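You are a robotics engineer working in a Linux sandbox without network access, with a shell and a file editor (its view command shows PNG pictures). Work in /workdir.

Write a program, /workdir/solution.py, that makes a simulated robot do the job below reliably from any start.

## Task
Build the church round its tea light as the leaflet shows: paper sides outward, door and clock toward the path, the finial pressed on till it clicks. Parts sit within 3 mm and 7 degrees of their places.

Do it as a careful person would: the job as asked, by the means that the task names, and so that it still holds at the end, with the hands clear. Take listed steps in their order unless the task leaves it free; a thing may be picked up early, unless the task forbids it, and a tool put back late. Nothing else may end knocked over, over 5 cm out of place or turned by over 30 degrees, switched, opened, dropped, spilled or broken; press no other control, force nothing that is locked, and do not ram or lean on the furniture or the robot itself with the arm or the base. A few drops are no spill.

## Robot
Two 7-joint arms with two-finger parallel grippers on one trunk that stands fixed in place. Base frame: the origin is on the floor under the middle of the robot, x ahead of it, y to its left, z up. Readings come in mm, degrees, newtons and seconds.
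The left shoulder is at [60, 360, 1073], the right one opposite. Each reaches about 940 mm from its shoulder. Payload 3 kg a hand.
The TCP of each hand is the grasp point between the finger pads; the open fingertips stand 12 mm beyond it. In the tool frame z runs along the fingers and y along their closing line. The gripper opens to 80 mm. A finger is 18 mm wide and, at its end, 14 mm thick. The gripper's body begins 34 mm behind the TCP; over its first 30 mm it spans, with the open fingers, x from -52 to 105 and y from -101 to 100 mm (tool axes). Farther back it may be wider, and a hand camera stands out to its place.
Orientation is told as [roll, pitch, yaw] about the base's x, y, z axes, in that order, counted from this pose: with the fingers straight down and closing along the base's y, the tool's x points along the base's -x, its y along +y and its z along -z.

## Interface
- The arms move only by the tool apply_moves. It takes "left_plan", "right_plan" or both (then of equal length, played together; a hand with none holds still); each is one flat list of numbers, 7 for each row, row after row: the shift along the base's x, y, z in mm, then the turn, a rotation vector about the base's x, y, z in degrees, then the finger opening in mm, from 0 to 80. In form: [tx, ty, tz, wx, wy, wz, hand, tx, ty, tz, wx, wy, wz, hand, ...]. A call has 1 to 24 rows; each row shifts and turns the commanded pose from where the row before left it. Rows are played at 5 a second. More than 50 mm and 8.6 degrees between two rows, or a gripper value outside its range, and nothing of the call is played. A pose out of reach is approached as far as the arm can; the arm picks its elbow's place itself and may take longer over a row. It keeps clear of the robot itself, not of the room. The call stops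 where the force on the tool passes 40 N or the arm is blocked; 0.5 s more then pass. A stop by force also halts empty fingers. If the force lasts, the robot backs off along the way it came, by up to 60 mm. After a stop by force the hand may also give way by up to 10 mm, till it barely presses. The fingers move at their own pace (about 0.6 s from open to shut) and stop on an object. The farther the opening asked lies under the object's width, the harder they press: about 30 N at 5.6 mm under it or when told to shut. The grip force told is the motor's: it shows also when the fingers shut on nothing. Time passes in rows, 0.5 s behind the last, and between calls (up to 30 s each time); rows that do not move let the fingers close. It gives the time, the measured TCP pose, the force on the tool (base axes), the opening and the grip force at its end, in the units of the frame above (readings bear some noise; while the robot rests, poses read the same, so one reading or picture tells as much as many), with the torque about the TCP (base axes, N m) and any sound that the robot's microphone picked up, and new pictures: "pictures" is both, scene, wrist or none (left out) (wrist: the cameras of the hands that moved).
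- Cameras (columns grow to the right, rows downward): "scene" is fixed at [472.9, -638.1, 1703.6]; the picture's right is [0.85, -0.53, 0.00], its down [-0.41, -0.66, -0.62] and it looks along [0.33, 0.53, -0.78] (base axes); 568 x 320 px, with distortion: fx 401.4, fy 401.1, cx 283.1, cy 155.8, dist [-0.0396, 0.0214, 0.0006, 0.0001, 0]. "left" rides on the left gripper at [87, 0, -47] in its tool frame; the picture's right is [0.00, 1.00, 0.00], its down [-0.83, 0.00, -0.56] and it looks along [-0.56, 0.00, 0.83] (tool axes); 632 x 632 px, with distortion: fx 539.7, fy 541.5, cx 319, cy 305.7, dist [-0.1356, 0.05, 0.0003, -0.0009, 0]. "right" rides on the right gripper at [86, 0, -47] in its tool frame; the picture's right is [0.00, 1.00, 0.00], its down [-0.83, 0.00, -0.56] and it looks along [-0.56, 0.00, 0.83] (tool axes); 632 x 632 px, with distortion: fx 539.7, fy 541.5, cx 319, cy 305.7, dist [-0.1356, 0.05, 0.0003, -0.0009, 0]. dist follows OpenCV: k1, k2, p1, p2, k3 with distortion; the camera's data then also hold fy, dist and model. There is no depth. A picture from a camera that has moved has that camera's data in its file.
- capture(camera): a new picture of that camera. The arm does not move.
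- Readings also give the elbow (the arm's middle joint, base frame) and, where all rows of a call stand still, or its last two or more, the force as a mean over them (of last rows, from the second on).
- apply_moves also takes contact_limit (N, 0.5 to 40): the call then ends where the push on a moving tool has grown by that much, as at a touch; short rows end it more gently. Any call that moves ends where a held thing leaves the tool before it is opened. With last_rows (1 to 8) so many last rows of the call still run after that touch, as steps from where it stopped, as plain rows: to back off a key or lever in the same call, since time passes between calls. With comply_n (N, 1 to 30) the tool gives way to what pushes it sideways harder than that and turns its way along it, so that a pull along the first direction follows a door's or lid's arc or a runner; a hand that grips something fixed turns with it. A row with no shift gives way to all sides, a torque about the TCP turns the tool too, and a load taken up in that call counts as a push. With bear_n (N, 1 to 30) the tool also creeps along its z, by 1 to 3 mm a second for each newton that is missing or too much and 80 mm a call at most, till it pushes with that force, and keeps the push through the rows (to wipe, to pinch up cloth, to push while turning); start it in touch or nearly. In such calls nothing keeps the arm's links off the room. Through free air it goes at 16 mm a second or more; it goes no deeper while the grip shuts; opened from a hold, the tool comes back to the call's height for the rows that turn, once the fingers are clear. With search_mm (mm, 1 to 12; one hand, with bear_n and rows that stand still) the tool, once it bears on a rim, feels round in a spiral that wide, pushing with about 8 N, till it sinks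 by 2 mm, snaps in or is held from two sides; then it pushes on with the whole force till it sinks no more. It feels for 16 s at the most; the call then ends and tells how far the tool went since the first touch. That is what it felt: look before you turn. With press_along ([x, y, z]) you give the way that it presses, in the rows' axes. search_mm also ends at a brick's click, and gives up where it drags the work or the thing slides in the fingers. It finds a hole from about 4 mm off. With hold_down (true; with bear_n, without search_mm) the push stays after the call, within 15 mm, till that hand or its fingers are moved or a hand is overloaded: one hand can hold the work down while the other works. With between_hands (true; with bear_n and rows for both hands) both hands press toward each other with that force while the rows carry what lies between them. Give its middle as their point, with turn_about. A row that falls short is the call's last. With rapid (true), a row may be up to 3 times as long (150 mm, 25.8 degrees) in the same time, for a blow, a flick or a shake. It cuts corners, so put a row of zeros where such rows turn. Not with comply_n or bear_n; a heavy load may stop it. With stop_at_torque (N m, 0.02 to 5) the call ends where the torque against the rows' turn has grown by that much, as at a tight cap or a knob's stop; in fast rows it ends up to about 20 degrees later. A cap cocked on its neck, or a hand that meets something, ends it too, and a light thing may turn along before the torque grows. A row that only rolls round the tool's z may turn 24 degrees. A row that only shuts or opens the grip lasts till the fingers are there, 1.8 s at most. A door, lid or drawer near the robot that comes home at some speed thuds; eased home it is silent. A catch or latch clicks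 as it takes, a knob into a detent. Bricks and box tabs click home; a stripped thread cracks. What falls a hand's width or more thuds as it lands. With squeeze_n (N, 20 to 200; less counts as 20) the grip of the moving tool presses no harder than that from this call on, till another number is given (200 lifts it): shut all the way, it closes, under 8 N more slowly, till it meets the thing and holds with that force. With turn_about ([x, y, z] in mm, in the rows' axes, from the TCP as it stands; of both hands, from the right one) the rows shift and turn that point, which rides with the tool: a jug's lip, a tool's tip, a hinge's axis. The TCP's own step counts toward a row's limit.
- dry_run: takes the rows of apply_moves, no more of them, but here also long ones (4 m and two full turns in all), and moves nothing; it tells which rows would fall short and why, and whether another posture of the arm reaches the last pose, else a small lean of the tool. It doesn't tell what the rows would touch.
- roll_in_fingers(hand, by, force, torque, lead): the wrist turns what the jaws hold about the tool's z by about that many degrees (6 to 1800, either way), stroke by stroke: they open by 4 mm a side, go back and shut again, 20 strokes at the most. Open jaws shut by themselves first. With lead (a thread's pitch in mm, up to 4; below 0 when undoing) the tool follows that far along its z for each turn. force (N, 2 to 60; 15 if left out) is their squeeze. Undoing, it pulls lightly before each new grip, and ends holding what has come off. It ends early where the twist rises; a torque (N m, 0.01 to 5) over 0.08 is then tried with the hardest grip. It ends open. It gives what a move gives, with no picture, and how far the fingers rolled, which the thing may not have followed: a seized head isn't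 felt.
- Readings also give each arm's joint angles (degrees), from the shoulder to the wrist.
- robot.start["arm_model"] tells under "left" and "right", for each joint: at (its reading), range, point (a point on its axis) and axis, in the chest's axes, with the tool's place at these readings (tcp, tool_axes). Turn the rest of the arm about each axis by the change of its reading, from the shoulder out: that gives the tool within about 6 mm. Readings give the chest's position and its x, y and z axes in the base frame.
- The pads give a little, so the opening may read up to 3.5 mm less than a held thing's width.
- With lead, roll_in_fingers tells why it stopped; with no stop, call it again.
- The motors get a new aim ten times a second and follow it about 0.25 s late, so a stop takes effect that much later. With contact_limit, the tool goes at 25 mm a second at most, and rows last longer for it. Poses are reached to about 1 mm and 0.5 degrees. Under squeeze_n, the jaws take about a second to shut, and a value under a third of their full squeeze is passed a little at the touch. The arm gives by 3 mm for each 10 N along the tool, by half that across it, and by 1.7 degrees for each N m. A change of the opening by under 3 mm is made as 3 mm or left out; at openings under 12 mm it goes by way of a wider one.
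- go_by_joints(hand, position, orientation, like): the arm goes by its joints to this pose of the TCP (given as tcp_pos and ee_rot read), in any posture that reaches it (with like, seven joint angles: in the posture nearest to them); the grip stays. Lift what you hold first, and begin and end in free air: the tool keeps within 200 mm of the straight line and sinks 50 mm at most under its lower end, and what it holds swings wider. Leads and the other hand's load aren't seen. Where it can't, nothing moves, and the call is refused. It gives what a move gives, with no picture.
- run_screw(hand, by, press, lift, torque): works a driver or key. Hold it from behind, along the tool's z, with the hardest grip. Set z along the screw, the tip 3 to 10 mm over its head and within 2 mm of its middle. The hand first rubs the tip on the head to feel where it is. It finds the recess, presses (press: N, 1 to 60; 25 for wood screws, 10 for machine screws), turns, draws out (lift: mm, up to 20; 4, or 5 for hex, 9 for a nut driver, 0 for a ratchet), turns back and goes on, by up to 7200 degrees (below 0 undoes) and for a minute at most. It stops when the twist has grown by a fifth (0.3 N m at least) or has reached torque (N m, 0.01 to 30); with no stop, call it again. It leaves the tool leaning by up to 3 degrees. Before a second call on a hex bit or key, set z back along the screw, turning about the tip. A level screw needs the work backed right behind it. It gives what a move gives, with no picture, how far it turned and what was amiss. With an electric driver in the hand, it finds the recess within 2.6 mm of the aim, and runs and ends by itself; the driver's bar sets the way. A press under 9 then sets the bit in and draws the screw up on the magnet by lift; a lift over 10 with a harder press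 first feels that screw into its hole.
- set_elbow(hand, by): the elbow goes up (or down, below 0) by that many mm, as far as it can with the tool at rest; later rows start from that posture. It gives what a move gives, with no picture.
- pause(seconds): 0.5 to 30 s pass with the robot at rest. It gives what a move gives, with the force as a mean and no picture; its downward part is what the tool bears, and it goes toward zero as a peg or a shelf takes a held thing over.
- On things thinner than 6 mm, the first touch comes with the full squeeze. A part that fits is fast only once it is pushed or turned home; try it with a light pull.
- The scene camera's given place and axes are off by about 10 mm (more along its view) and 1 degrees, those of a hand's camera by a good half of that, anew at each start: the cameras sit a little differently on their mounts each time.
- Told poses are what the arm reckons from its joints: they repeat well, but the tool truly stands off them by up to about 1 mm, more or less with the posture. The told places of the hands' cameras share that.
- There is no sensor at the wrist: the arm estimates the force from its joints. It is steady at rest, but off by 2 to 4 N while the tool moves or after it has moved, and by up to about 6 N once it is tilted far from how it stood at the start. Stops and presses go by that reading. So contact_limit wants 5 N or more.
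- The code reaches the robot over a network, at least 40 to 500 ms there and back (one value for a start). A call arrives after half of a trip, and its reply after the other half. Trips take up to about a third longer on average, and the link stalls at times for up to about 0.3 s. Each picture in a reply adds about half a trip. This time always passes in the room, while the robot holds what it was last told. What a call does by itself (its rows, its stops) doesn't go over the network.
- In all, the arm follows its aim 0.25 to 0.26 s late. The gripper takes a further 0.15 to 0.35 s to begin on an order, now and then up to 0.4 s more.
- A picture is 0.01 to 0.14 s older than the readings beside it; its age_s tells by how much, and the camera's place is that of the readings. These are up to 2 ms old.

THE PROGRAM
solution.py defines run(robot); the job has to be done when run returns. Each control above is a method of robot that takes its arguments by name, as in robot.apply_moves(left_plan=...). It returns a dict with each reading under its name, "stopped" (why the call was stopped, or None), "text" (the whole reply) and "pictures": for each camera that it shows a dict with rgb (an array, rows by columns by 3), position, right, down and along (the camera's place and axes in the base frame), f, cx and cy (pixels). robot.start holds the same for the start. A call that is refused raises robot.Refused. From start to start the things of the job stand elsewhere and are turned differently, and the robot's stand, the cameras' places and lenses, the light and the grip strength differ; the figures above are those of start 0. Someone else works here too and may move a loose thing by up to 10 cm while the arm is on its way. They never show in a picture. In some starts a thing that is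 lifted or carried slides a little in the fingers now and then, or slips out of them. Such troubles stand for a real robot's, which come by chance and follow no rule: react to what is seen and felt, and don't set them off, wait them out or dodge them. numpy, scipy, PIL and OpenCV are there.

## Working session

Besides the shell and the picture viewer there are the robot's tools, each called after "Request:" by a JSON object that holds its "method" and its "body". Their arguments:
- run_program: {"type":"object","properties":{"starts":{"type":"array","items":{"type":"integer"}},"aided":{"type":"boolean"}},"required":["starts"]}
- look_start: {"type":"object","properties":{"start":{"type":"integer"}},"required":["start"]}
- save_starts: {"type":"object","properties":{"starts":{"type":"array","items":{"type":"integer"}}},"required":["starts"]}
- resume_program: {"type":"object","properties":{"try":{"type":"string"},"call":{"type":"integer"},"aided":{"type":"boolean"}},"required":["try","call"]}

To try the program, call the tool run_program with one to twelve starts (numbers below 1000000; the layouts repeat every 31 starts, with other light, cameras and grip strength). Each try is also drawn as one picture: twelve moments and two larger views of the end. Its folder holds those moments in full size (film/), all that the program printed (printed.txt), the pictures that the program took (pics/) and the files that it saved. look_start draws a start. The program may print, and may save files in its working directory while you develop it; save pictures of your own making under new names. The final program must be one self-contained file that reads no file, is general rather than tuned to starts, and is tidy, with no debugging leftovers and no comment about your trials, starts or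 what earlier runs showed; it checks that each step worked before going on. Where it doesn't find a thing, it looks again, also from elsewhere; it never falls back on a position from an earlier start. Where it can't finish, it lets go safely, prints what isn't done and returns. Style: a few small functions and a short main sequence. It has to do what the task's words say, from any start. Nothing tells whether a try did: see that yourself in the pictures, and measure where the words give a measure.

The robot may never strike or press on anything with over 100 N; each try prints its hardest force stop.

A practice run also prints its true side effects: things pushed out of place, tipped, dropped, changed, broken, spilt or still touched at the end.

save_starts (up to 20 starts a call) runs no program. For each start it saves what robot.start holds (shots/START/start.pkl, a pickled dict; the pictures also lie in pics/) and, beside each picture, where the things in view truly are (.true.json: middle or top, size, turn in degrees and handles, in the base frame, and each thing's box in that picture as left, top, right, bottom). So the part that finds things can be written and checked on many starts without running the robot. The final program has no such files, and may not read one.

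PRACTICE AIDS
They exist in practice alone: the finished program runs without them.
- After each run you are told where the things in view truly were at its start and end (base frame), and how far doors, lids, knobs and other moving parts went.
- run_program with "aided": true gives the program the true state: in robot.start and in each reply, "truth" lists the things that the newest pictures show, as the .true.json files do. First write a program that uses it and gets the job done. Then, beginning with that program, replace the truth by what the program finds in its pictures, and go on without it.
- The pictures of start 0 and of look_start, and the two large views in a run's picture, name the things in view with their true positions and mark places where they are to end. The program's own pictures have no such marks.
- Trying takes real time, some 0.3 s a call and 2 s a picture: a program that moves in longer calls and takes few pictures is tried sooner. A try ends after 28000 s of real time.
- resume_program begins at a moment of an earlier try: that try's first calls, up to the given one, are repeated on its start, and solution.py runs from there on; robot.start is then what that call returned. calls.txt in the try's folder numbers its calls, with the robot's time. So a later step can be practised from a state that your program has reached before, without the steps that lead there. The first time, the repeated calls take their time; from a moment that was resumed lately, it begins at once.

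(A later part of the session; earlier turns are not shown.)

View /workdir/my/a.png

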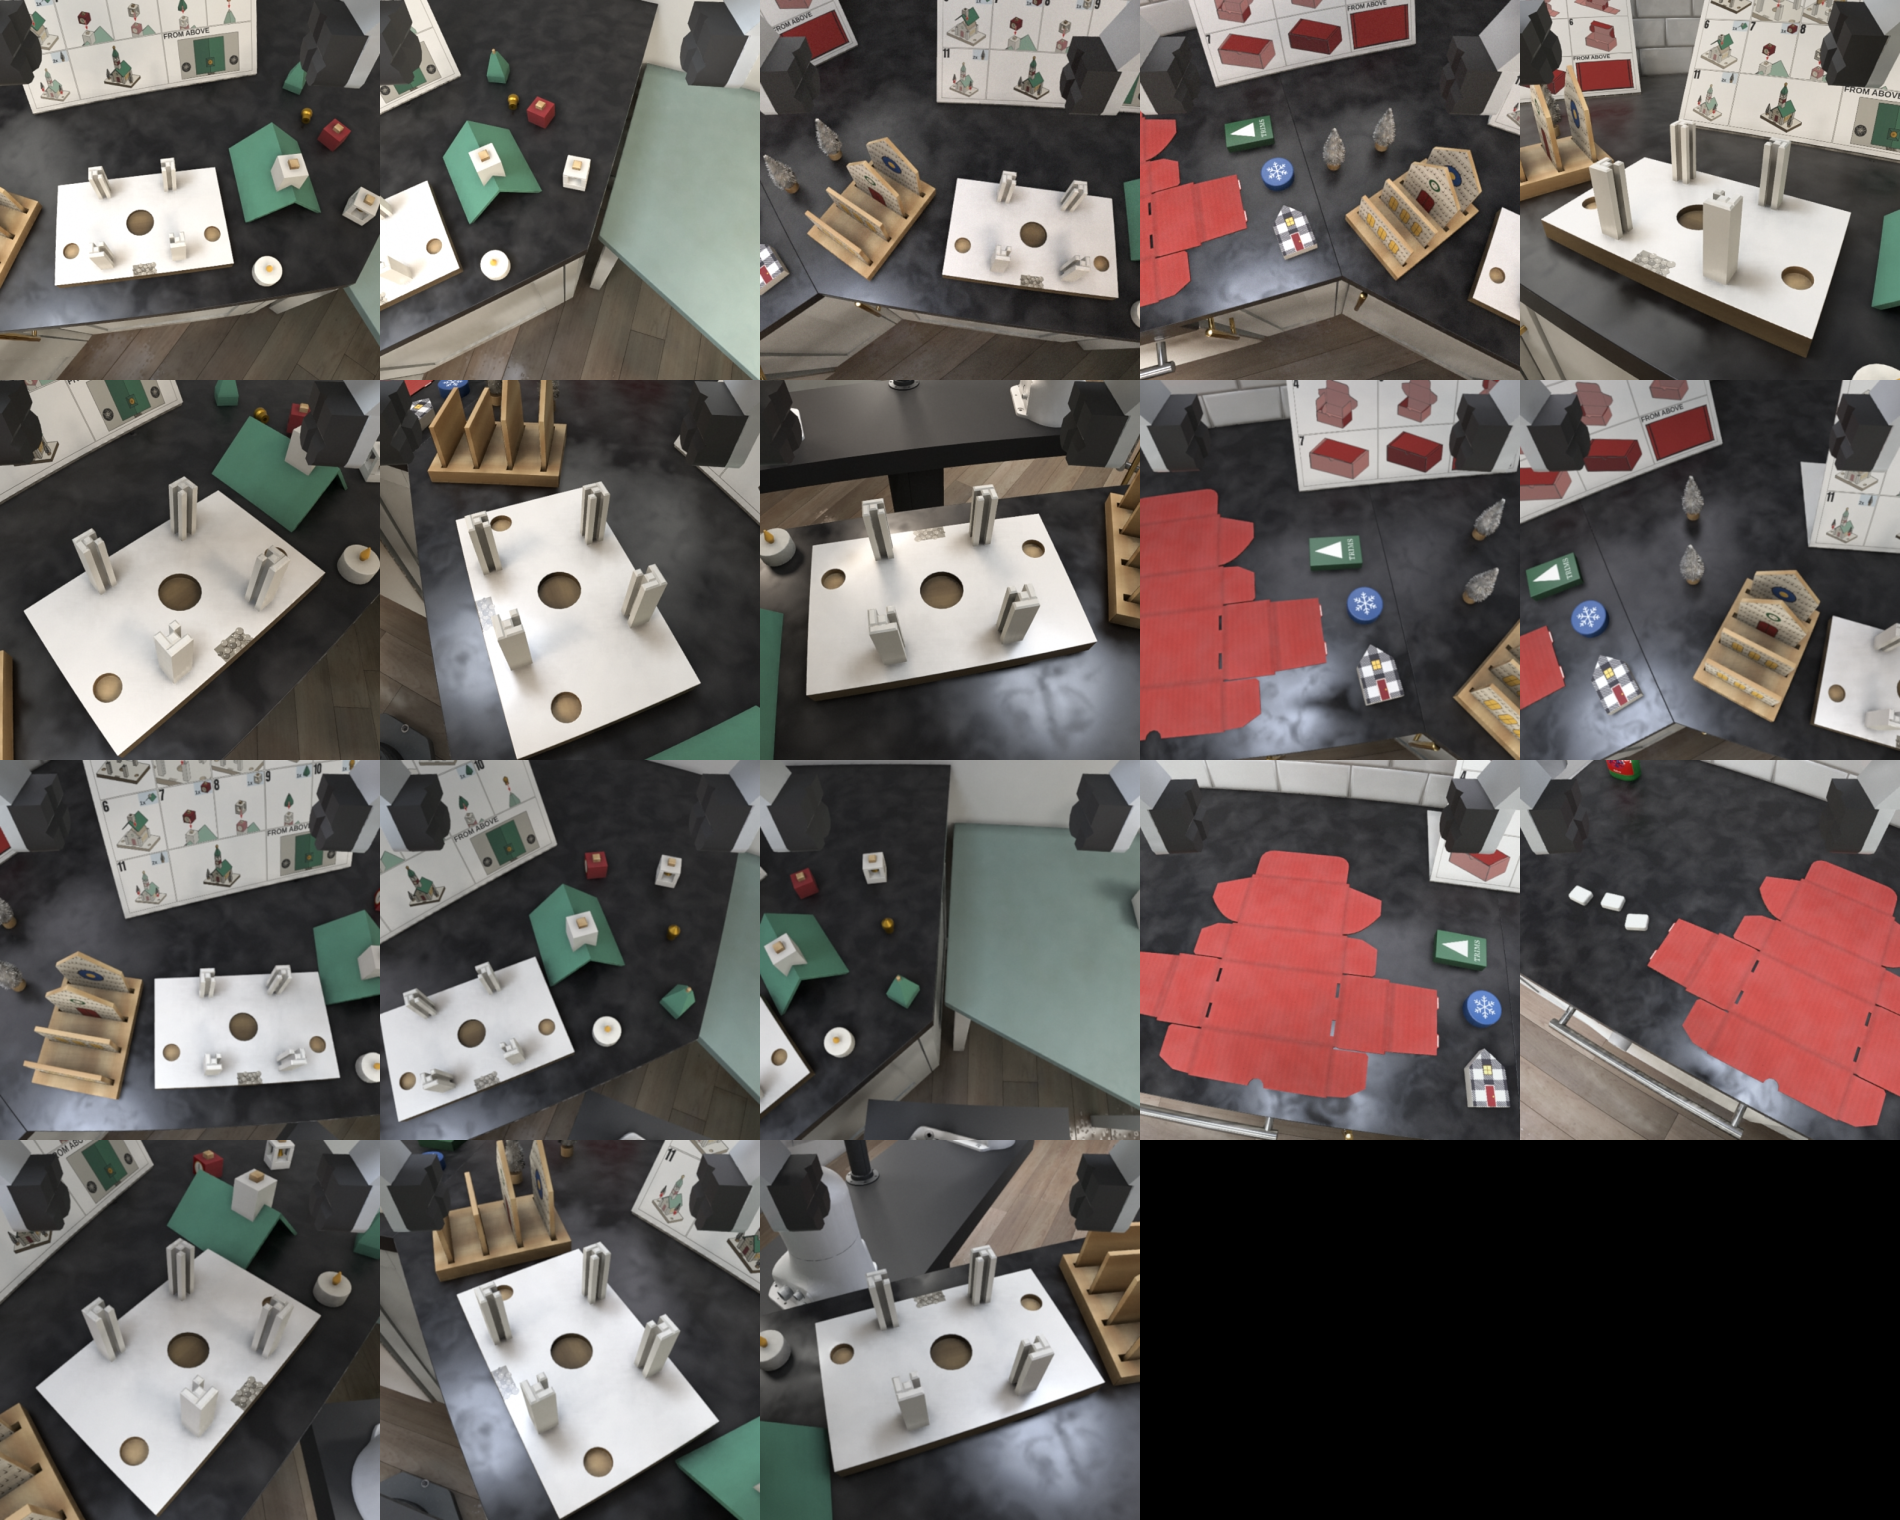

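```bash
cd /workdir; ls; wc -l src/*; cat src/p1_geom.py src/p2_kit.py
```

```text
build.py
dev.py
kin0.py
lib0.py
mont.py
my
pics
runs
shots
solution.py
src
start0
t1.py
t2.py
t3.py
t4.py
t5.py
t6.py
tab.py
x_survey.py
  141 src/p1_geom.py
   69 src/p2_kit.py
  152 src/p3_view.py
  135 src/p5_arm.py
  497 total
import functools
import cv2
import numpy as np
from scipy.ndimage import gaussian_filter1d
from scipy.optimize import least_squares
from scipy.spatial import ConvexHull
from scipy.spatial.transform import Rotation

# ---------------------------------------------------------------- poses (4 x 4, mm)


def pose(at=(0, 0, 0), roll=0, pitch=0, yaw=0):
    T = np.eye(4)
    T[:3, :3] = Rotation.from_euler("xyz", [roll, pitch, yaw], degrees=True).as_matrix()
    T[:3, 3] = at
    return T


def inv(T):
    return np.linalg.inv(T)


def carry(T, points):
    return np.asarray(points, float) @ T[:3, :3].T + T[:3, 3]


def twist(step):
    """The pose of a shift (mm) and a rotation vector (degrees)."""
    T = pose(step[:3])
    T[:3, :3] = Rotation.from_rotvec(step[3:], degrees=True).as_matrix()
    return T


def untwist(T):
    return np.r_[T[:3, 3], Rotation.from_matrix(T[:3, :3]).as_rotvec(degrees=True)]


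def gap(A, B):
    """Distance and angle between two poses."""
    step = untwist(inv(A) @ B)
    return np.linalg.norm(step[:3]), np.linalg.norm(step[3:])


def heading(T):
    return np.degrees(np.arctan2(T[1, 0], T[0, 0]))


def lean(T):
    return np.degrees(np.arccos(np.clip(T[2, 2], -1, 1)))


def unit(v):
    return v / np.maximum(np.linalg.norm(v, axis=-1, keepdims=True), 1e-9)


# ---------------------------------------------------------------- shapes


class Solid:
    """A convex solid: its planes, and its edges with the normals of the faces that meet there."""

    def __init__(self, points, paint=None):
        hull = ConvexHull(np.asarray(points, float))
        self.paint = paint
        self.corners = hull.points[hull.vertices]
        self.triangles = hull.points[hull.simplices]
        self.normals = hull.equations[:, :3]
        self.planes = np.unique(hull.equations.round(5) + 0.0, axis=0)
        self.middle = (self.corners.min(0) + self.corners.max(0)) / 2
        self.radius = np.linalg.norm(self.corners - self.middle, axis=1).max()
        self.edges = [(*hull.points[np.delete(hull.simplices[i], k)], self.normals[i], self.normals[j])
                      for i, row in enumerate(hull.neighbors) for k, j in enumerate(row)
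                      if i < j and self.normals[i] @ self.normals[j] < 0.99999]

    def distance(self, points):
        return (points @ self.planes[:, :3].T + self.planes[:, 3]).max(1)

    def hides(self, eye, points, margin=-0.15):
        """Which sight lines from the eye to the points pass through the solid."""
        rays = points - eye
        near = np.linalg.norm(np.cross(unit(rays), self.middle - eye), axis=1) < self.radius + abs(margin) * 2
        start = self.planes[:, :3] @ eye + self.planes[:, 3] - margin
        rate = rays[near] @ self.planes[:, :3].T
        cross = -start / np.where(abs(rate) < 1e-9, 1e-9, rate)
        enter = np.where(rate < -1e-9, cross, 0).max(1, initial=0)
        leave = np.where(rate > -1e-9, cross, 1).min(1, initial=1)
        near[near] = enter < leave
        return near


class Shape:
    """Solids and flat outlines, with points spread along all their edges."""

    def __init__(self, solids, outlines=(), step=2.0):
        self.solids = solids
        self.corners = np.vstack([s.corners for s in solids])
        self.middle = (self.corners.min(0) + self.corners.max(0)) / 2
        edges = [e for s in solids for e in s.edges]
        edges += [(a, b, n, n) for line, n in outlines for a, b in zip(line, np.roll(line, -1, 0))]
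        rows = []
        for a, b, left, right in edges:
            count = max(1, int(np.linalg.norm(b - a) / step))
            rows += [(a + (b - a) * (i + 0.5) / count, unit(b - a), left, right) for i in range(count)]
        self.points, self.along, self.left, self.right = np.array(rows, float).transpose(1, 0, 2)
        bend = (self.left * self.right).sum(1)
        self.sharp = (bend < 0.85) | (bend > 0.99999)

    def hides(self, eye, points, margin=-0.15):
        return np.any([s.hides(eye, points, margin) for s in self.solids], axis=0)

    def distance(self, points):
        return np.min([s.distance(points) for s in self.solids], axis=0)

    def showing(self, eye):
        """Indices of the edge points that an eye, given in the shape's frame, can see."""
        sight = unit(eye - self.points)
        left, right = (self.left * sight).sum(1), (self.right * sight).sum(1)
        grazed = ((left > 0.01) & (left < 0.1)) | ((right > 0.01) & (right < 0.1))
        index = np.flatnonzero(np.where(self.sharp, ~grazed & (np.maximum(left, right) > 0.1), left * right < 0))
        return index[~self.hides(eye, self.points[index])]


def square(x, y, z, at=(0, 0)):
    return [(at[0] + i * x, at[1] + j * y, z) for i, j in ((-1, -1), (1, -1), (1, 1), (-1, 1))]


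def circle(radius, z, at=(0, 0), count=24):
    angles = np.arange(count) * 2 * np.pi / count
    return [(at[0] + radius * np.cos(a), at[1] + radius * np.sin(a), z) for a in angles]


def box(x, y, z, paint=None):
    return Solid([(i, j, k) for i in x for j in y for k in z], paint)


def turned(profile, paint=None):
    return Solid([p for radius, z in profile for p in circle(radius, z)], paint)


def slab(outline, y, paint=None):
    return Solid([(x, j, z) for x, z in outline for j in y], paint)
# ---------------------------------------------------------------- the kit and the hand, in their own frames
# A part's origin is the middle of its underside; its front (paper, clock, path) faces -y.

UP = np.array([0.0, 0.0, 1.0])
DOWN = pose(pitch=180)
SLOTS = (-63, -21, 21, 63)
STUB = -24.7


def chamfered(x, y, z, cut, paint):
    x, y = sorted(x), sorted(y)
    top = [(i, j, z[1]) for i in (x[0] + cut, x[1] - cut) for j in (y[0] + cut, y[1] - cut)]
    return Solid([(i, j, k) for i in x for j in y for k in (z[0], z[1] - cut)] + top, paint)


def peg(z, y=0):
    return chamfered((-6, 6), (y - 6, y + 6), (z, z + 8), 1.5, "wood")


def base_shape():
    inner, groove, outer, across = (-9, -3.35), (-3.35, 3.35), (3.35, 9), (-9, 9)
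    bars = ((groove, groove), (inner, inner), (outer, (-9, 3.35)), (across, outer))
    posts = [chamfered(i * (48 + np.array(x)), j * (52 + np.array(y)), (20, 82.2), 1.2, "white")
             for i in (-1, 1) for j in (-1, 1) for x, y in bars]
    holes = [circle(19.7, 20, count=40), circle(11.55, 20, (-98, -30)), circle(11.55, 20, (98, -30))]
    return Shape([box((-120, 120), (-75, 75), (0.4, 20), "white")] + posts, [(np.array(h), UP) for h in holes], 4)


def roof_shape():
    halves = [slab([(0, 60), (i * 59.9, 0), (i * 53.7, 0), (0, 53.7)], (-66, 66), "green") for i in (-1, 1)]
    stub = [slab([(0, 59.9), (i * 17, 43), (i * 17, 83), (0, 83)], (STUB - 17, STUB + 17), "white") for i in (-1, 1)]
    return Shape(halves + stub + [peg(83, STUB)], step=2.5)


def block_shape(height, paint):
    return Shape([box((-17, 17), (-17, 17), (0, height), paint), peg(height)], step=1.5)


BASE = base_shape()
ROOF = roof_shape()
HOLDER = Shape([box((-58, 58), (-82.5, 82.5), (0, 18), "wood")], step=3)
WALL = Shape([box((-48, 48), (-3, 3), (0, 66), "paper")])
GABLE = Shape([slab([(-44, 0), (44, 0), (44, 74), (0, 118), (-44, 74)], (-3, 3), "paper")])
CLOCK = block_shape(30, "red")
BELFRY = block_shape(40, "white")
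SPIRE = Shape([Solid(square(17, 17, 0) + square(17, 17, 16.6) + square(5, 5, 55), "green"),
               turned([(2.5, 55), (2.5, 61.5), (1, 63)], "wood")], step=1.5)
FINIAL = Shape([turned([(7, 0), (7, 11)], "gold"),
                turned([(7, 11), (9.5, 14.2), (9.5, 21.7), (2.2, 30)], "gold")], step=1)
TEA_LIGHT = Shape([turned([(19, 0), (19, 18)], "white"), turned([(2.5, 18), (4.5, 24), (0.7, 36)], "gold")], step=1.5)
TREE = Shape([turned([(10.9, 0), (10.9, 16)], "wood"), turned([(12, 16), (18, 26), (2, 95)], "bristle")], step=2)
LEAFLET = Shape([Solid([(x, y, z) for x in (-210, 210) for y, z in ((0, 5.5), (150, 265.5), (152, 264), (2, 4))],
                       "white")], step=8)


@functools.lru_cache(None)
def hand_shape(opening, whole=True):
    """The fingers at an opening and, if whole, the gripper's body, its camera and the wrist."""
    solids = []
    for side in (-1, 1):
        def level(half, near, far, z):
            return [(x, side * (opening / 2 + y), z) for x in (-half, half) for y in (near, far)]
        solids += [Solid(level(9, 0, 14, 12) + level(9, 0, 15, -6.5)),
                   Solid(level(10, 6, 16, -6.5) + level(11, 12, 28, -25) + level(11, 12, 28, -34))]
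    if whole:
        solids += [Solid(square(20, 101, -34) + square(31, 104, -100) + square(31, 95, -150)),
                   box((-52, -26), (-19, 19), (-84, -44)),
                   slab([(71, -62), (91, -45), (108, -64), (92, -83), (25, -104), (25, -90)], (-18, 18))]
    return Shape(solids, step=5)
```

```bash
cd /workdir; cat src/p3_view.py src/p5_arm.py; cat build.py dev.py x_survey.py
```

```text
# ---------------------------------------------------------------- pictures and edge fitting


class View:
    """One picture. Its camera stands at told @ mount, where mount is the camera's measured error."""

    def __init__(self, picture, mount=None):
        self.told = pose(picture["position"])
        axes = np.column_stack([picture[k] for k in ("right", "down", "along")])
        self.told[:3, :3] = Rotation.from_matrix(axes).as_matrix()
        self.mount = np.eye(4) if mount is None else mount
        self.focal = np.array([picture["f"], picture.get("fy", picture["f"])], float)
        self.centre = np.array([picture["cx"], picture["cy"]], float)
        self.dist = np.array(picture.get("dist", np.zeros(5)), float)
        self.rgb = np.asarray(picture["rgb"], np.uint8)
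        self.size = np.array(self.rgb.shape[1::-1])
        self.blinds = []
        self.grains = {}

    @property
    def camera(self):
        return self.told @ self.mount

    def lens(self, points):
        x, y = (points[:, :2] / np.maximum(points[:, 2:], 1)).T.clip(-1.3, 1.3)
        k1, k2, p1, p2, k3 = self.dist
        r = x * x + y * y
        scale = 1 + r * (k1 + r * (k2 + r * k3))
        bent = [x * scale + 2 * p1 * x * y + p2 * (r + 2 * x * x), y * scale + p1 * (r + 2 * y * y) + 2 * p2 * x * y]
        return np.column_stack(bent) * self.focal + self.centre

    def project(self, points):
        return self.lens(carry(inv(self.camera), points))

    def inside(self, pixels, border=3):
        return ((pixels >= border) & (pixels <= self.size - 1 - border)).all(1)

    def rays(self, pixels):
        plain = (np.asarray(pixels, float).reshape(-1, 1, 2) - self.centre) / self.focal
        plain = cv2.undistortPoints(plain, np.eye(3), self.dist)[:, 0]
        return np.column_stack([plain, np.ones(len(plain))]) @ self.camera[:3, :3].T

    def ground(self, pixels, z):
        """Where the sight lines of pixels meet the level z."""
        eye, rays = self.camera[:3, 3], self.rays(pixels)
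        return eye + rays * ((z - eye[2]) / np.minimum(rays[:, 2:], -1e-3))

    def free(self, points, others=()):
        """Which points lie in the picture with neither the hand nor one of the other things before them."""
        clear = self.inside(self.project(points))
        for shape, T in [(s, self.told @ H) for s, H in self.blinds] + list(others):
            back = inv(T)
            clear[clear] = ~shape.hides(carry(back, self.camera[:3, 3]), carry(back, points[clear]),
                                        getattr(shape, "margin", -0.15))
        return clear

    def edges(self, shape, T, others=()):
        """The visible edge points of a shape: index, pixel and the edge's normal in the picture."""
        index = shape.showing(carry(inv(T), self.camera[:3, 3]))
        index = index[self.free(carry(T, shape.points[index]), others)]
        pixels = self.project(carry(T, shape.points[index]))
        along = self.project(carry(T, shape.points[index] + 0.2 * shape.along[index])) - pixels
        return index, pixels, unit(along)[:, ::-1] * [1, -1]

    def grain(self, blur):
        """Per pixel, the direction of the colour steps near it as a doubled-angle vector of length 0 to 1."""
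        if blur not in self.grains:
            image = cv2.GaussianBlur(np.sqrt(self.rgb.astype(np.float32) + 20) * 24, (0, 0), 1.0)
            x, y = (cv2.Sobel(image, -1, *axis, scale=1 / 8) for axis in ((1, 0), (0, 1)))
            tensor = np.dstack([(x * x - y * y).sum(2), (2 * x * y).sum(2), (x * x + y * y).sum(2)])
            tensor = cv2.GaussianBlur(tensor[..., :2] / (tensor[..., 2:] + 20), (0, 0), blur)
            self.grains[blur] = tensor * max(1, blur / 1.5)
        return self.grains[blur]

    def steps(self, pixels, normals, reach):
        """The three strongest colour steps across each edge point: offsets in pixels, and strengths."""
        offsets = np.arange(-reach - 2.5, reach + 2.6, 0.5)
        image, profile = self.rgb.astype(np.float32), 0
        for side in (-1.2, 0, 1.2):
            middle = pixels + side * normals[:, ::-1] * [1, -1]
            where = (middle[:, None] + offsets[:, None] * normals[:, None]).astype(np.float32)
            profile = profile + cv2.remap(image, where, None, cv2.INTER_LINEAR, borderMode=cv2.BORDER_REPLICATE) / 3
        slope = np.linalg.norm(gaussian_filter1d(profile, 1.3, axis=1, order=1), axis=2) * 2
        before, here, after = slope[:, 3:-5], slope[:, 4:-4], slope[:, 5:-3]
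        peaks = np.where((here > before) & (here >= after), here, 0)
        where = offsets[4:-4] + 0.25 * (before - after) / np.minimum(before - 2 * here + after, -1e-6)
        best = np.argsort(-peaks, axis=1)[:, :3]
        return np.take_along_axis(where, best, 1), np.take_along_axis(peaks, best, 1)


def match_edges(view, shape, T, reach, others=()):
    """Per visible edge point: how its pixel moves with the shape's twist, the miss in pixels, a weight."""
    index, pixels, normals = view.edges(shape, T, others)
    if len(index) < 4:
        return np.zeros((0, 6)), np.zeros(0), np.zeros(0)
    offsets, strengths = view.steps(pixels, normals, reach)
    trust = np.clip((strengths - 2.5) / 10, 0, 1) * (strengths / (strengths[:, :1] + 1e-6)) ** 0.5
    weights = trust / (1 + (offsets / (0.4 * reach)) ** 2) ** 2
    best = weights.argmax(1)[:, None]
    moves = [view.project(carry(T @ twist(0.05 * axis), shape.points[index])) - pixels for axis in np.eye(6)]
    slopes = np.column_stack([(move * normals).sum(1) / 0.05 for move in moves])
    return slopes, np.take_along_axis(offsets, best, 1)[:, 0], np.take_along_axis(weights, best, 1)[:, 0]


def fit(views, shape, T, slack, reaches=(8, 5, 3, 2, 2), others=(), prior=None):
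    """Slide a shape's edges onto the pictures. Slack is how far it may stray, per axis of its own twist.
    Gives the pose and the share of the visible edge that was found there."""
    prior = T if prior is None else prior
    stiffness = 1 / np.square(np.array(slack, float))
    for reach in reaches:
        slopes, misses, weights = (np.concatenate(part) for part in
                                   zip(*[match_edges(v, shape, T, reach, others) for v in views]))
        if len(misses) < 8:
            return T, 0.0
        strayed, step, robust = untwist(inv(prior) @ T), np.zeros(6), weights
        for _ in range(4):
            weighted = slopes.T * robust
            step = np.linalg.solve(weighted @ slopes + np.diag(stiffness), weighted @ misses - stiffness * strayed)
            robust = weights / (1 + ((misses - slopes @ step) / (0.3 * reach)) ** 2)
        T = T @ twist(step)
    return T, float(np.mean((weights > 0.03) & (abs(misses - slopes @ step) < 1.0)))


def grid(*spans):
    """All twists within the half widths given per axis as (half width, step)."""
    axes = [np.linspace(-half, half, 2 * int(np.ceil(half / step)) + 1) if half else [0] for half, step in spans]
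    return np.stack(np.meshgrid(*axes + [[0]] * (6 - len(axes))), -1).reshape(-1, 6).astype(float)


def search(views, shape, guesses, twists, blur=2.0, others=(), keep=3):
    """The poses, among the guesses moved by the small twists, whose edges lie best along the pictures' edges."""
    found = []
    for T in guesses:
        total, count = np.zeros(len(twists)), 0
        for view in views:
            index, pixels, normals = view.edges(shape, T, others)
            some = np.unique(np.linspace(0, len(index) - 1, min(len(index), 160)).astype(int))
            index, pixels, (x, y) = index[some], pixels[some], normals[some].T
            moves = [view.project(carry(T @ twist(0.5 * axis), shape.points[index])) - pixels for axis in np.eye(6)]
            where = np.rint(pixels + np.tensordot(twists, np.array(moves) / 0.5, 1)).astype(int).clip(0, view.size - 1)
            grain = view.grain(blur)[where[..., 1], where[..., 0]]
            total += grain[..., 0] @ (x * x - y * y) + grain[..., 1] @ (2 * x * y)
            count += len(index)
        for _ in range(keep):
            best = total.argmax()
            found.append((total[best] / (count + 10), T @ twist(twists[best])))
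            total[np.linalg.norm(twists - twists[best], axis=1) < 3] = -1e3
    return [T for _, T in sorted(found, key=lambda pair: -pair[0])[:keep]]


def best_fit(views, shape, starts, slack, others=(), reaches=(6, 4, 3, 2, 2)):
    return max((fit(views, shape, T, slack, reaches, others) for T in starts), key=lambda pair: pair[1])
# ---------------------------------------------------------------- arms


class Trouble(Exception):
    """A step did not go as planned."""


class Chain:
    """An arm's kinematics, for many postures at once."""

    def __init__(self, model, chest):
        self.zero = np.array(model["at"], float)
        self.points = carry(chest, model["point"])
        self.axes = unit(np.array(model["axis"], float)) @ chest[:3, :3].T
        self.home = pose(carry(chest, model["tcp"]))
        self.home[:3, :3] = chest[:3, :3] @ Rotation.from_matrix(np.array(model["tool_axes"]).T).as_matrix()
        low, high = np.array(model["range"], float).T
        self.low = np.maximum(low + 5, [-160, -70, -65, 33, -115, -20, -360])
        self.high = np.minimum(high - 5, [160, 85, 65, 165, 115, 170, 360])

    def forward(self, joints):
        """Tool poses, and the points and axes of the joints."""
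        turn, shift, points, axes = np.eye(3)[None], np.zeros((len(joints), 3)), [], []
        for angle, point, axis in zip((joints - self.zero).T, self.points, self.axes):
            points.append(turn @ point + shift)
            axes.append(turn @ axis + 0 * shift)
            turn = turn @ Rotation.from_rotvec(np.outer(angle, axis), degrees=True).as_matrix()
            shift = points[-1] - turn @ point
        tools = np.tile(np.eye(4), (len(joints), 1, 1))
        tools[:, :3, :3], tools[:, :3, 3] = turn, shift
        return tools @ self.home, np.stack(points, 1), np.stack(axes, 1)

    def follow(self, targets, joints, rounds=16):
        """Postures for the targets, reached from the given ones, and which of them got there."""
        joints, reached, busy = np.array(joints, float), np.zeros(len(targets), bool), np.arange(len(targets))
        for _ in range(rounds):
            now, wanted = joints[busy], targets[busy]
            tools, points, axes = self.forward(now)
            turn = Rotation.from_matrix(wanted[:, :3, :3] @ tools[:, :3, :3].transpose(0, 2, 1))
            error = np.hstack([wanted[:, :3, 3] - tools[:, :3, 3], 3 * turn.as_rotvec(degrees=True)])
            reached[busy] = np.linalg.norm(error, axis=1) < 0.5
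            slopes = np.concatenate([np.radians(np.cross(axes, tools[:, None, :3, 3] - points)), 3 * axes], 2)
            ease = np.tile([1, 1, 0.15, 1, 0.6, 1, 1], (len(now), 1))
            for _ in range(2):
                eased = slopes * ease[..., None]
                step = (eased @ np.linalg.solve(slopes.transpose(0, 2, 1) @ eased + 0.1 * np.eye(6),
                                                error[..., None]))[..., 0]
                ease[((now >= self.high) & (step > 0)) | ((now <= self.low) & (step < 0))] = 1e-4
            step *= np.minimum(1, 25 / (abs(step).max(1, keepdims=True) + 1e-9))
            joints[busy] = np.where(reached[busy, None], now, np.clip(now + step, self.low, self.high))
            busy = busy[~reached[busy]]
            if not len(busy):
                break
        return joints, reached

    def strain(self, joints):
        """How awkward postures are: near their limits, stretched or twisted."""
        room = np.minimum(joints - self.low, self.high - joints)
        return (np.clip(1 - room / 20, 0, 1) ** 2).sum(1) * 2 + (joints[:, 2] / 50) ** 2 + (joints[:, 4] / 90) ** 2

    def solve(self, targets):
        """The easiest posture for each target and its strain, which is infinite where there is none."""
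        reach = targets[:, :3, 3] - 200 * targets[:, :3, 2] - self.points[0]
        swing = np.degrees(np.arctan2(reach[:, 1], reach[:, 0])) * np.sign(self.axes[0, 2])
        options = []
        for wrist in (-160, -45, 70):
            seeds = np.tile([0, 20, 0, 90, 0, 70, wrist], (len(targets), 1)) + np.outer(swing, np.eye(7)[0])
            joints, reached = self.follow(targets, seeds, 24)
            options.append(np.column_stack([joints, np.where(reached, self.strain(joints), np.inf)]))
        options = np.array(options)
        best = options[options[..., 7].argmin(0), np.arange(len(targets))]
        return best[:, :7], best[:, 7]


class Arm:
    """One arm with its gripper and camera. It keeps track of the pose that it was told to take (aim)."""

    def __init__(self, robot, name):
        self.robot, self.name, self.side = robot, name, 1 if name == "left" else -1
        chest = pose(robot.start["chest position"])
        chest[:3, :3] = Rotation.from_matrix(np.array(robot.start["chest axes"]).T).as_matrix()
        self.chain = Chain(robot.start["arm_model"][name], chest)
        self.mount, self.calibrated, self.load, self.hold = np.eye(4), False, None, None
        self.aim, self.doubt = None, np.inf
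        self.read(robot.start)
        self.grip = min(80.0, self.opening)

    def read(self, reply):
        self.reply = reply
        self.tool = pose(reply[f"{self.name}_tcp_pos"], *reply[f"{self.name}_ee_rot"]) @ DOWN
        self.joints = np.array(reply[f"{self.name}_joint angles"], float)
        self.opening = float(reply[f"{self.name}_opening"])
        self.force = np.array(reply[f"{self.name}_contact_force"], float)
        if reply["stopped"] or "out of reach" in reply["text"] or self.doubt == np.inf:
            self.aim, self.doubt = self.tool.copy(), 1.0
        else:
            self.aim = self.aim @ twist(untwist(inv(self.aim) @ self.tool) * self.doubt / (1 + self.doubt))
            self.doubt = self.doubt / (1 + self.doubt) + 0.02

    def play(self, rows, **options):
        plan = [float(value) for row in rows for value in (*row, self.grip)]
        self.read(self.robot.apply_moves(**{f"{self.name}_plan": plan}, **options))
        return not self.reply["stopped"]

    def move(self, T, pace=30.0, **options):
        """Go straight to a pose at pace mm a row; False if the move was stopped."""
        turn = Rotation.from_matrix(T[:3, :3] @ self.aim[:3, :3].T).as_rotvec(degrees=True)
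        way = np.r_[T[:3, 3] - self.aim[:3, 3], turn]
        count = max(1, int(np.ceil(max(np.linalg.norm(way[:3]) / pace, np.linalg.norm(turn) / min(7, pace / 2)))))
        for done in range(0, count, 24):
            rows = min(24, count - done)
            self.aim[:3, 3] += way[:3] * rows / count
            self.aim[:3, :3] = twist(way * rows / count)[:3, :3] @ self.aim[:3, :3]
            if not self.play([way / count] * rows, **options):
                return False
        return True

    def swing(self, T, joints):
        angles = Rotation.from_matrix((T @ DOWN)[:3, :3]).as_euler("xyz", degrees=True)
        self.aim = T.copy()
        self.read(self.robot.go_by_joints(hand=self.name, position=T[:3, 3].tolist(), orientation=angles.tolist(),
                                          like=joints.tolist()))
        return not self.reply["stopped"]

    def set_grip(self, opening, **options):
        self.grip = float(np.clip(opening, 0, 80))
        self.play([np.zeros(6)], **options)

    def look(self):
        self.play([np.zeros(6)] * 2, pictures="wrist")
        picture = self.reply["pictures"].get(self.name) or self.robot.capture(camera=self.name)["pictures"][self.name]
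        view = View(picture, self.mount)
        view.tool = self.tool
        view.blinds = [(hand_shape(round(self.opening), False), inv(view.told) @ self.tool)]
        return view
import sys,glob
parts=sorted(glob.glob('/workdir/src/p*.py'))
lim=sys.argv[2] if len(sys.argv)>2 else '9'
txt='\n\n'.join(open(f).read().rstrip('\n')+'\n' for f in parts if f.split('/')[-1][1]<=lim)
if len(sys.argv)>1 and sys.argv[1]!='-': txt+='\n\n'+open(sys.argv[1]).read()
open('/workdir/solution.py','w').write(txt)
compile(txt,'solution.py','exec');print(len(txt.split('\n')),'lines')
import pickle,glob,json,sys
import numpy as np, cv2
for f in sorted(glob.glob('/workdir/src/p[1-4]_*.py')): exec(open(f).read(),globals())
np.set_printoptions(precision=2,suppress=True,linewidth=160)
def load(d,n,mount=None):
    p=pickle.load(open(f'{d}/{n}.pkl','rb')); v=View(p,mount); v.name=n
    v.tool=np.eye(4); v.tool[:3,:3]=p['R']; v.tool[:3,3]=p['tcp']; return v
def draw(v,items,zoom=1,crop=None,half=None,dots=True):
    im=cv2.resize(np.ascontiguousarray(v.rgb[:,:,::-1]),None,fx=zoom,fy=zoom,interpolation=cv2.INTER_CUBIC)
    for sh,T in items:
        _,px,_=v.edges(sh,T,[o for o in items if o[0] is not sh or o[1] is not T])
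        for p in px:
            if dots: cv2.circle(im,tuple(np.round(((p+.5)*zoom-.5)*16).astype(int)),12 if zoom>1.5 else 8,(255,0,255),-1,cv2.LINE_AA,4)
    if crop is not None:
        c=v.project(np.array([crop],float))[0]*zoom
        im=cv2.getRectSubPix(im,(2*half,2*half),(round(c[0])+.5,round(c[1])+.5))
    return np.ascontiguousarray(im[::-1,::-1])
def sheet(ims,out,cols=3):
    ims=list(ims)
    while len(ims)%cols: ims.append(ims[0]*0)
    cv2.imwrite(out,np.vstack([np.hstack(ims[i:i+cols]) for i in range(0,len(ims),cols)]))
def tri(obs):
    A=np.zeros((3,3));b=np.zeros(3)
    for v,px in obs:
        d=unit(v.rays([px])[0]);M=np.eye(3)-np.outer(d,d);A+=M;b+=M@v.camera[:3,3]
    X=np.linalg.solve(A,b); return X,[np.linalg.norm(v.project(X[None])[0]-px).round(1) for v,px in obs]
def fitdims(views,make,dims,free,T,slack,reaches=(8,6,4,3,2,2,2),pervw=False,others=()):
    """joint fit of the pose (one per view if pervw) and the dimensions"""
    from scipy.spatial import cKDTree
    dims=dict(dims);Ts=[T.copy() for v in views] if not isinstance(T,list) else [t.copy() for t in T]
    nv=len(views) if pervw else 1
    for reach in reaches:
        sh=make(**dims); var=[make(**{**dims,k:dims[k]+.03}) for k in free]
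        disp=[]
        for s2 in var:
            f=lambda s:np.c_[s.points,.5*abs(s.along),.3*(s.left+s.right)]
            j=cKDTree(f(s2)).query(f(sh))[1]; d=s2.points[j]-sh.points
            d-=sh.along*(d*sh.along).sum(1)[:,None]; d[np.linalg.norm(d,axis=1)>.2]=0; disp.append(d)
        J=[];r=[];w=[]
        for i,v in enumerate(views):
            idx,px,n=v.edges(sh,Ts[i],others); s,m,ww=match_edges(v,sh,Ts[i],reach,others)
            if len(m)==0: continue
            A=np.zeros((len(m),6*nv+len(free))); k=i if pervw else 0; A[:,6*k:6*k+6]=s
            for j,d in enumerate(disp): A[:,6*nv+j]=((v.project(carry(Ts[i],sh.points[idx]+d[idx]))-px)*n).sum(1)/.03
            J.append(A);r.append(m);w.append(ww)
        J=np.vstack(J);r=np.concatenate(r);w=np.concatenate(w);rw=w
        st=np.r_[np.tile(1/np.square(np.array(slack,float)),nv),np.full(len(free),.3)]
        for _ in range(4):
            H=(J.T*rw)@J+np.diag(st);x=np.linalg.solve(H,(J.T*rw)@r);rw=w/(1+((r-J@x)/(.3*reach))**2)
        for i in range(len(views)): k=i if pervw else 0; Ts[i]=Ts[i]@twist(x[6*k:6*k+6])
        for j,k in enumerate(free): dims[k]+=x[6*nv+j]
    sd=np.sqrt(np.diag(np.linalg.inv(H)))[6*nv:]*.5
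    e=r-J@x
    print(' '.join(f'{k}={dims[k]:.2f}({s:.2f})' for k,s in zip(free,sd)),'| rms',np.sqrt((rw*e*e).sum()/rw.sum()).round(2),'share',np.mean((w>.03)&(abs(e)<1)).round(2))
    return dims,(Ts if pervw else Ts[0])
import pickle
def run(robot):
    arms={n:Arm(robot,n) for n in('left','right')}
    out={'survey':[],'cal':[],'truth':[]}
    def keep(k,a):
        v=a.look();p=dict(a.reply['pictures'][a.name]);p['tool']=a.tool;p['hand']=a.name;p['opening']=a.opening;out[k].append(p)
        out['truth']+=a.reply.get('truth',[])
    def goto(a,T):
        q,c=a.chain.solve(T[None]);
        if c[0]==np.inf: print('no ik',a.name,T[:3,3]);return False
        try: a.swing(T,q[0])
        except robot.Refused as e: print('refused',str(e)[:150]);return False
        return True
    out['truth']+=robot.start['truth']
    b=[t for t in robot.start['truth'] if t['name']=='church base'][0]
    B=pose(b['centre'][:2]+[910],yaw=b['yaw']);odd=b['centre'][1]<-300
    def park(a): goto(a,pose((330,a.side*520,1300))@DOWN)
    for a in arms.values(): a.move(pose((0,0,1300-a.tool[2,3]))@a.tool)
    park(arms['left'])
    for n in('right','left'):
        a=arms[n]
        for az in ((8,28,48,68,88) if odd and n=='right' else (8,28)):
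            if goto(a,pose(yaw=a.side*az)@pose((560,0,1300),pitch=8)@DOWN): keep('survey',a)
        if not(odd and n=='left'):
            d=B[:3,3]-a.chain.points[0];az=np.degrees(np.arctan2(d[1],d[0]))
            for yaw,tilt in((0,-25),(-a.side*-70,0),(-a.side*40,0),(-a.side*140,0)):
                if goto(a,pose(B[:3,3]+[0,0,40],0,tilt,az+yaw)@DOWN@pose((70,0,-185))): keep('cal',a)
        park(a)
    pickle.dump(out,open('survey.pkl','wb'))
```

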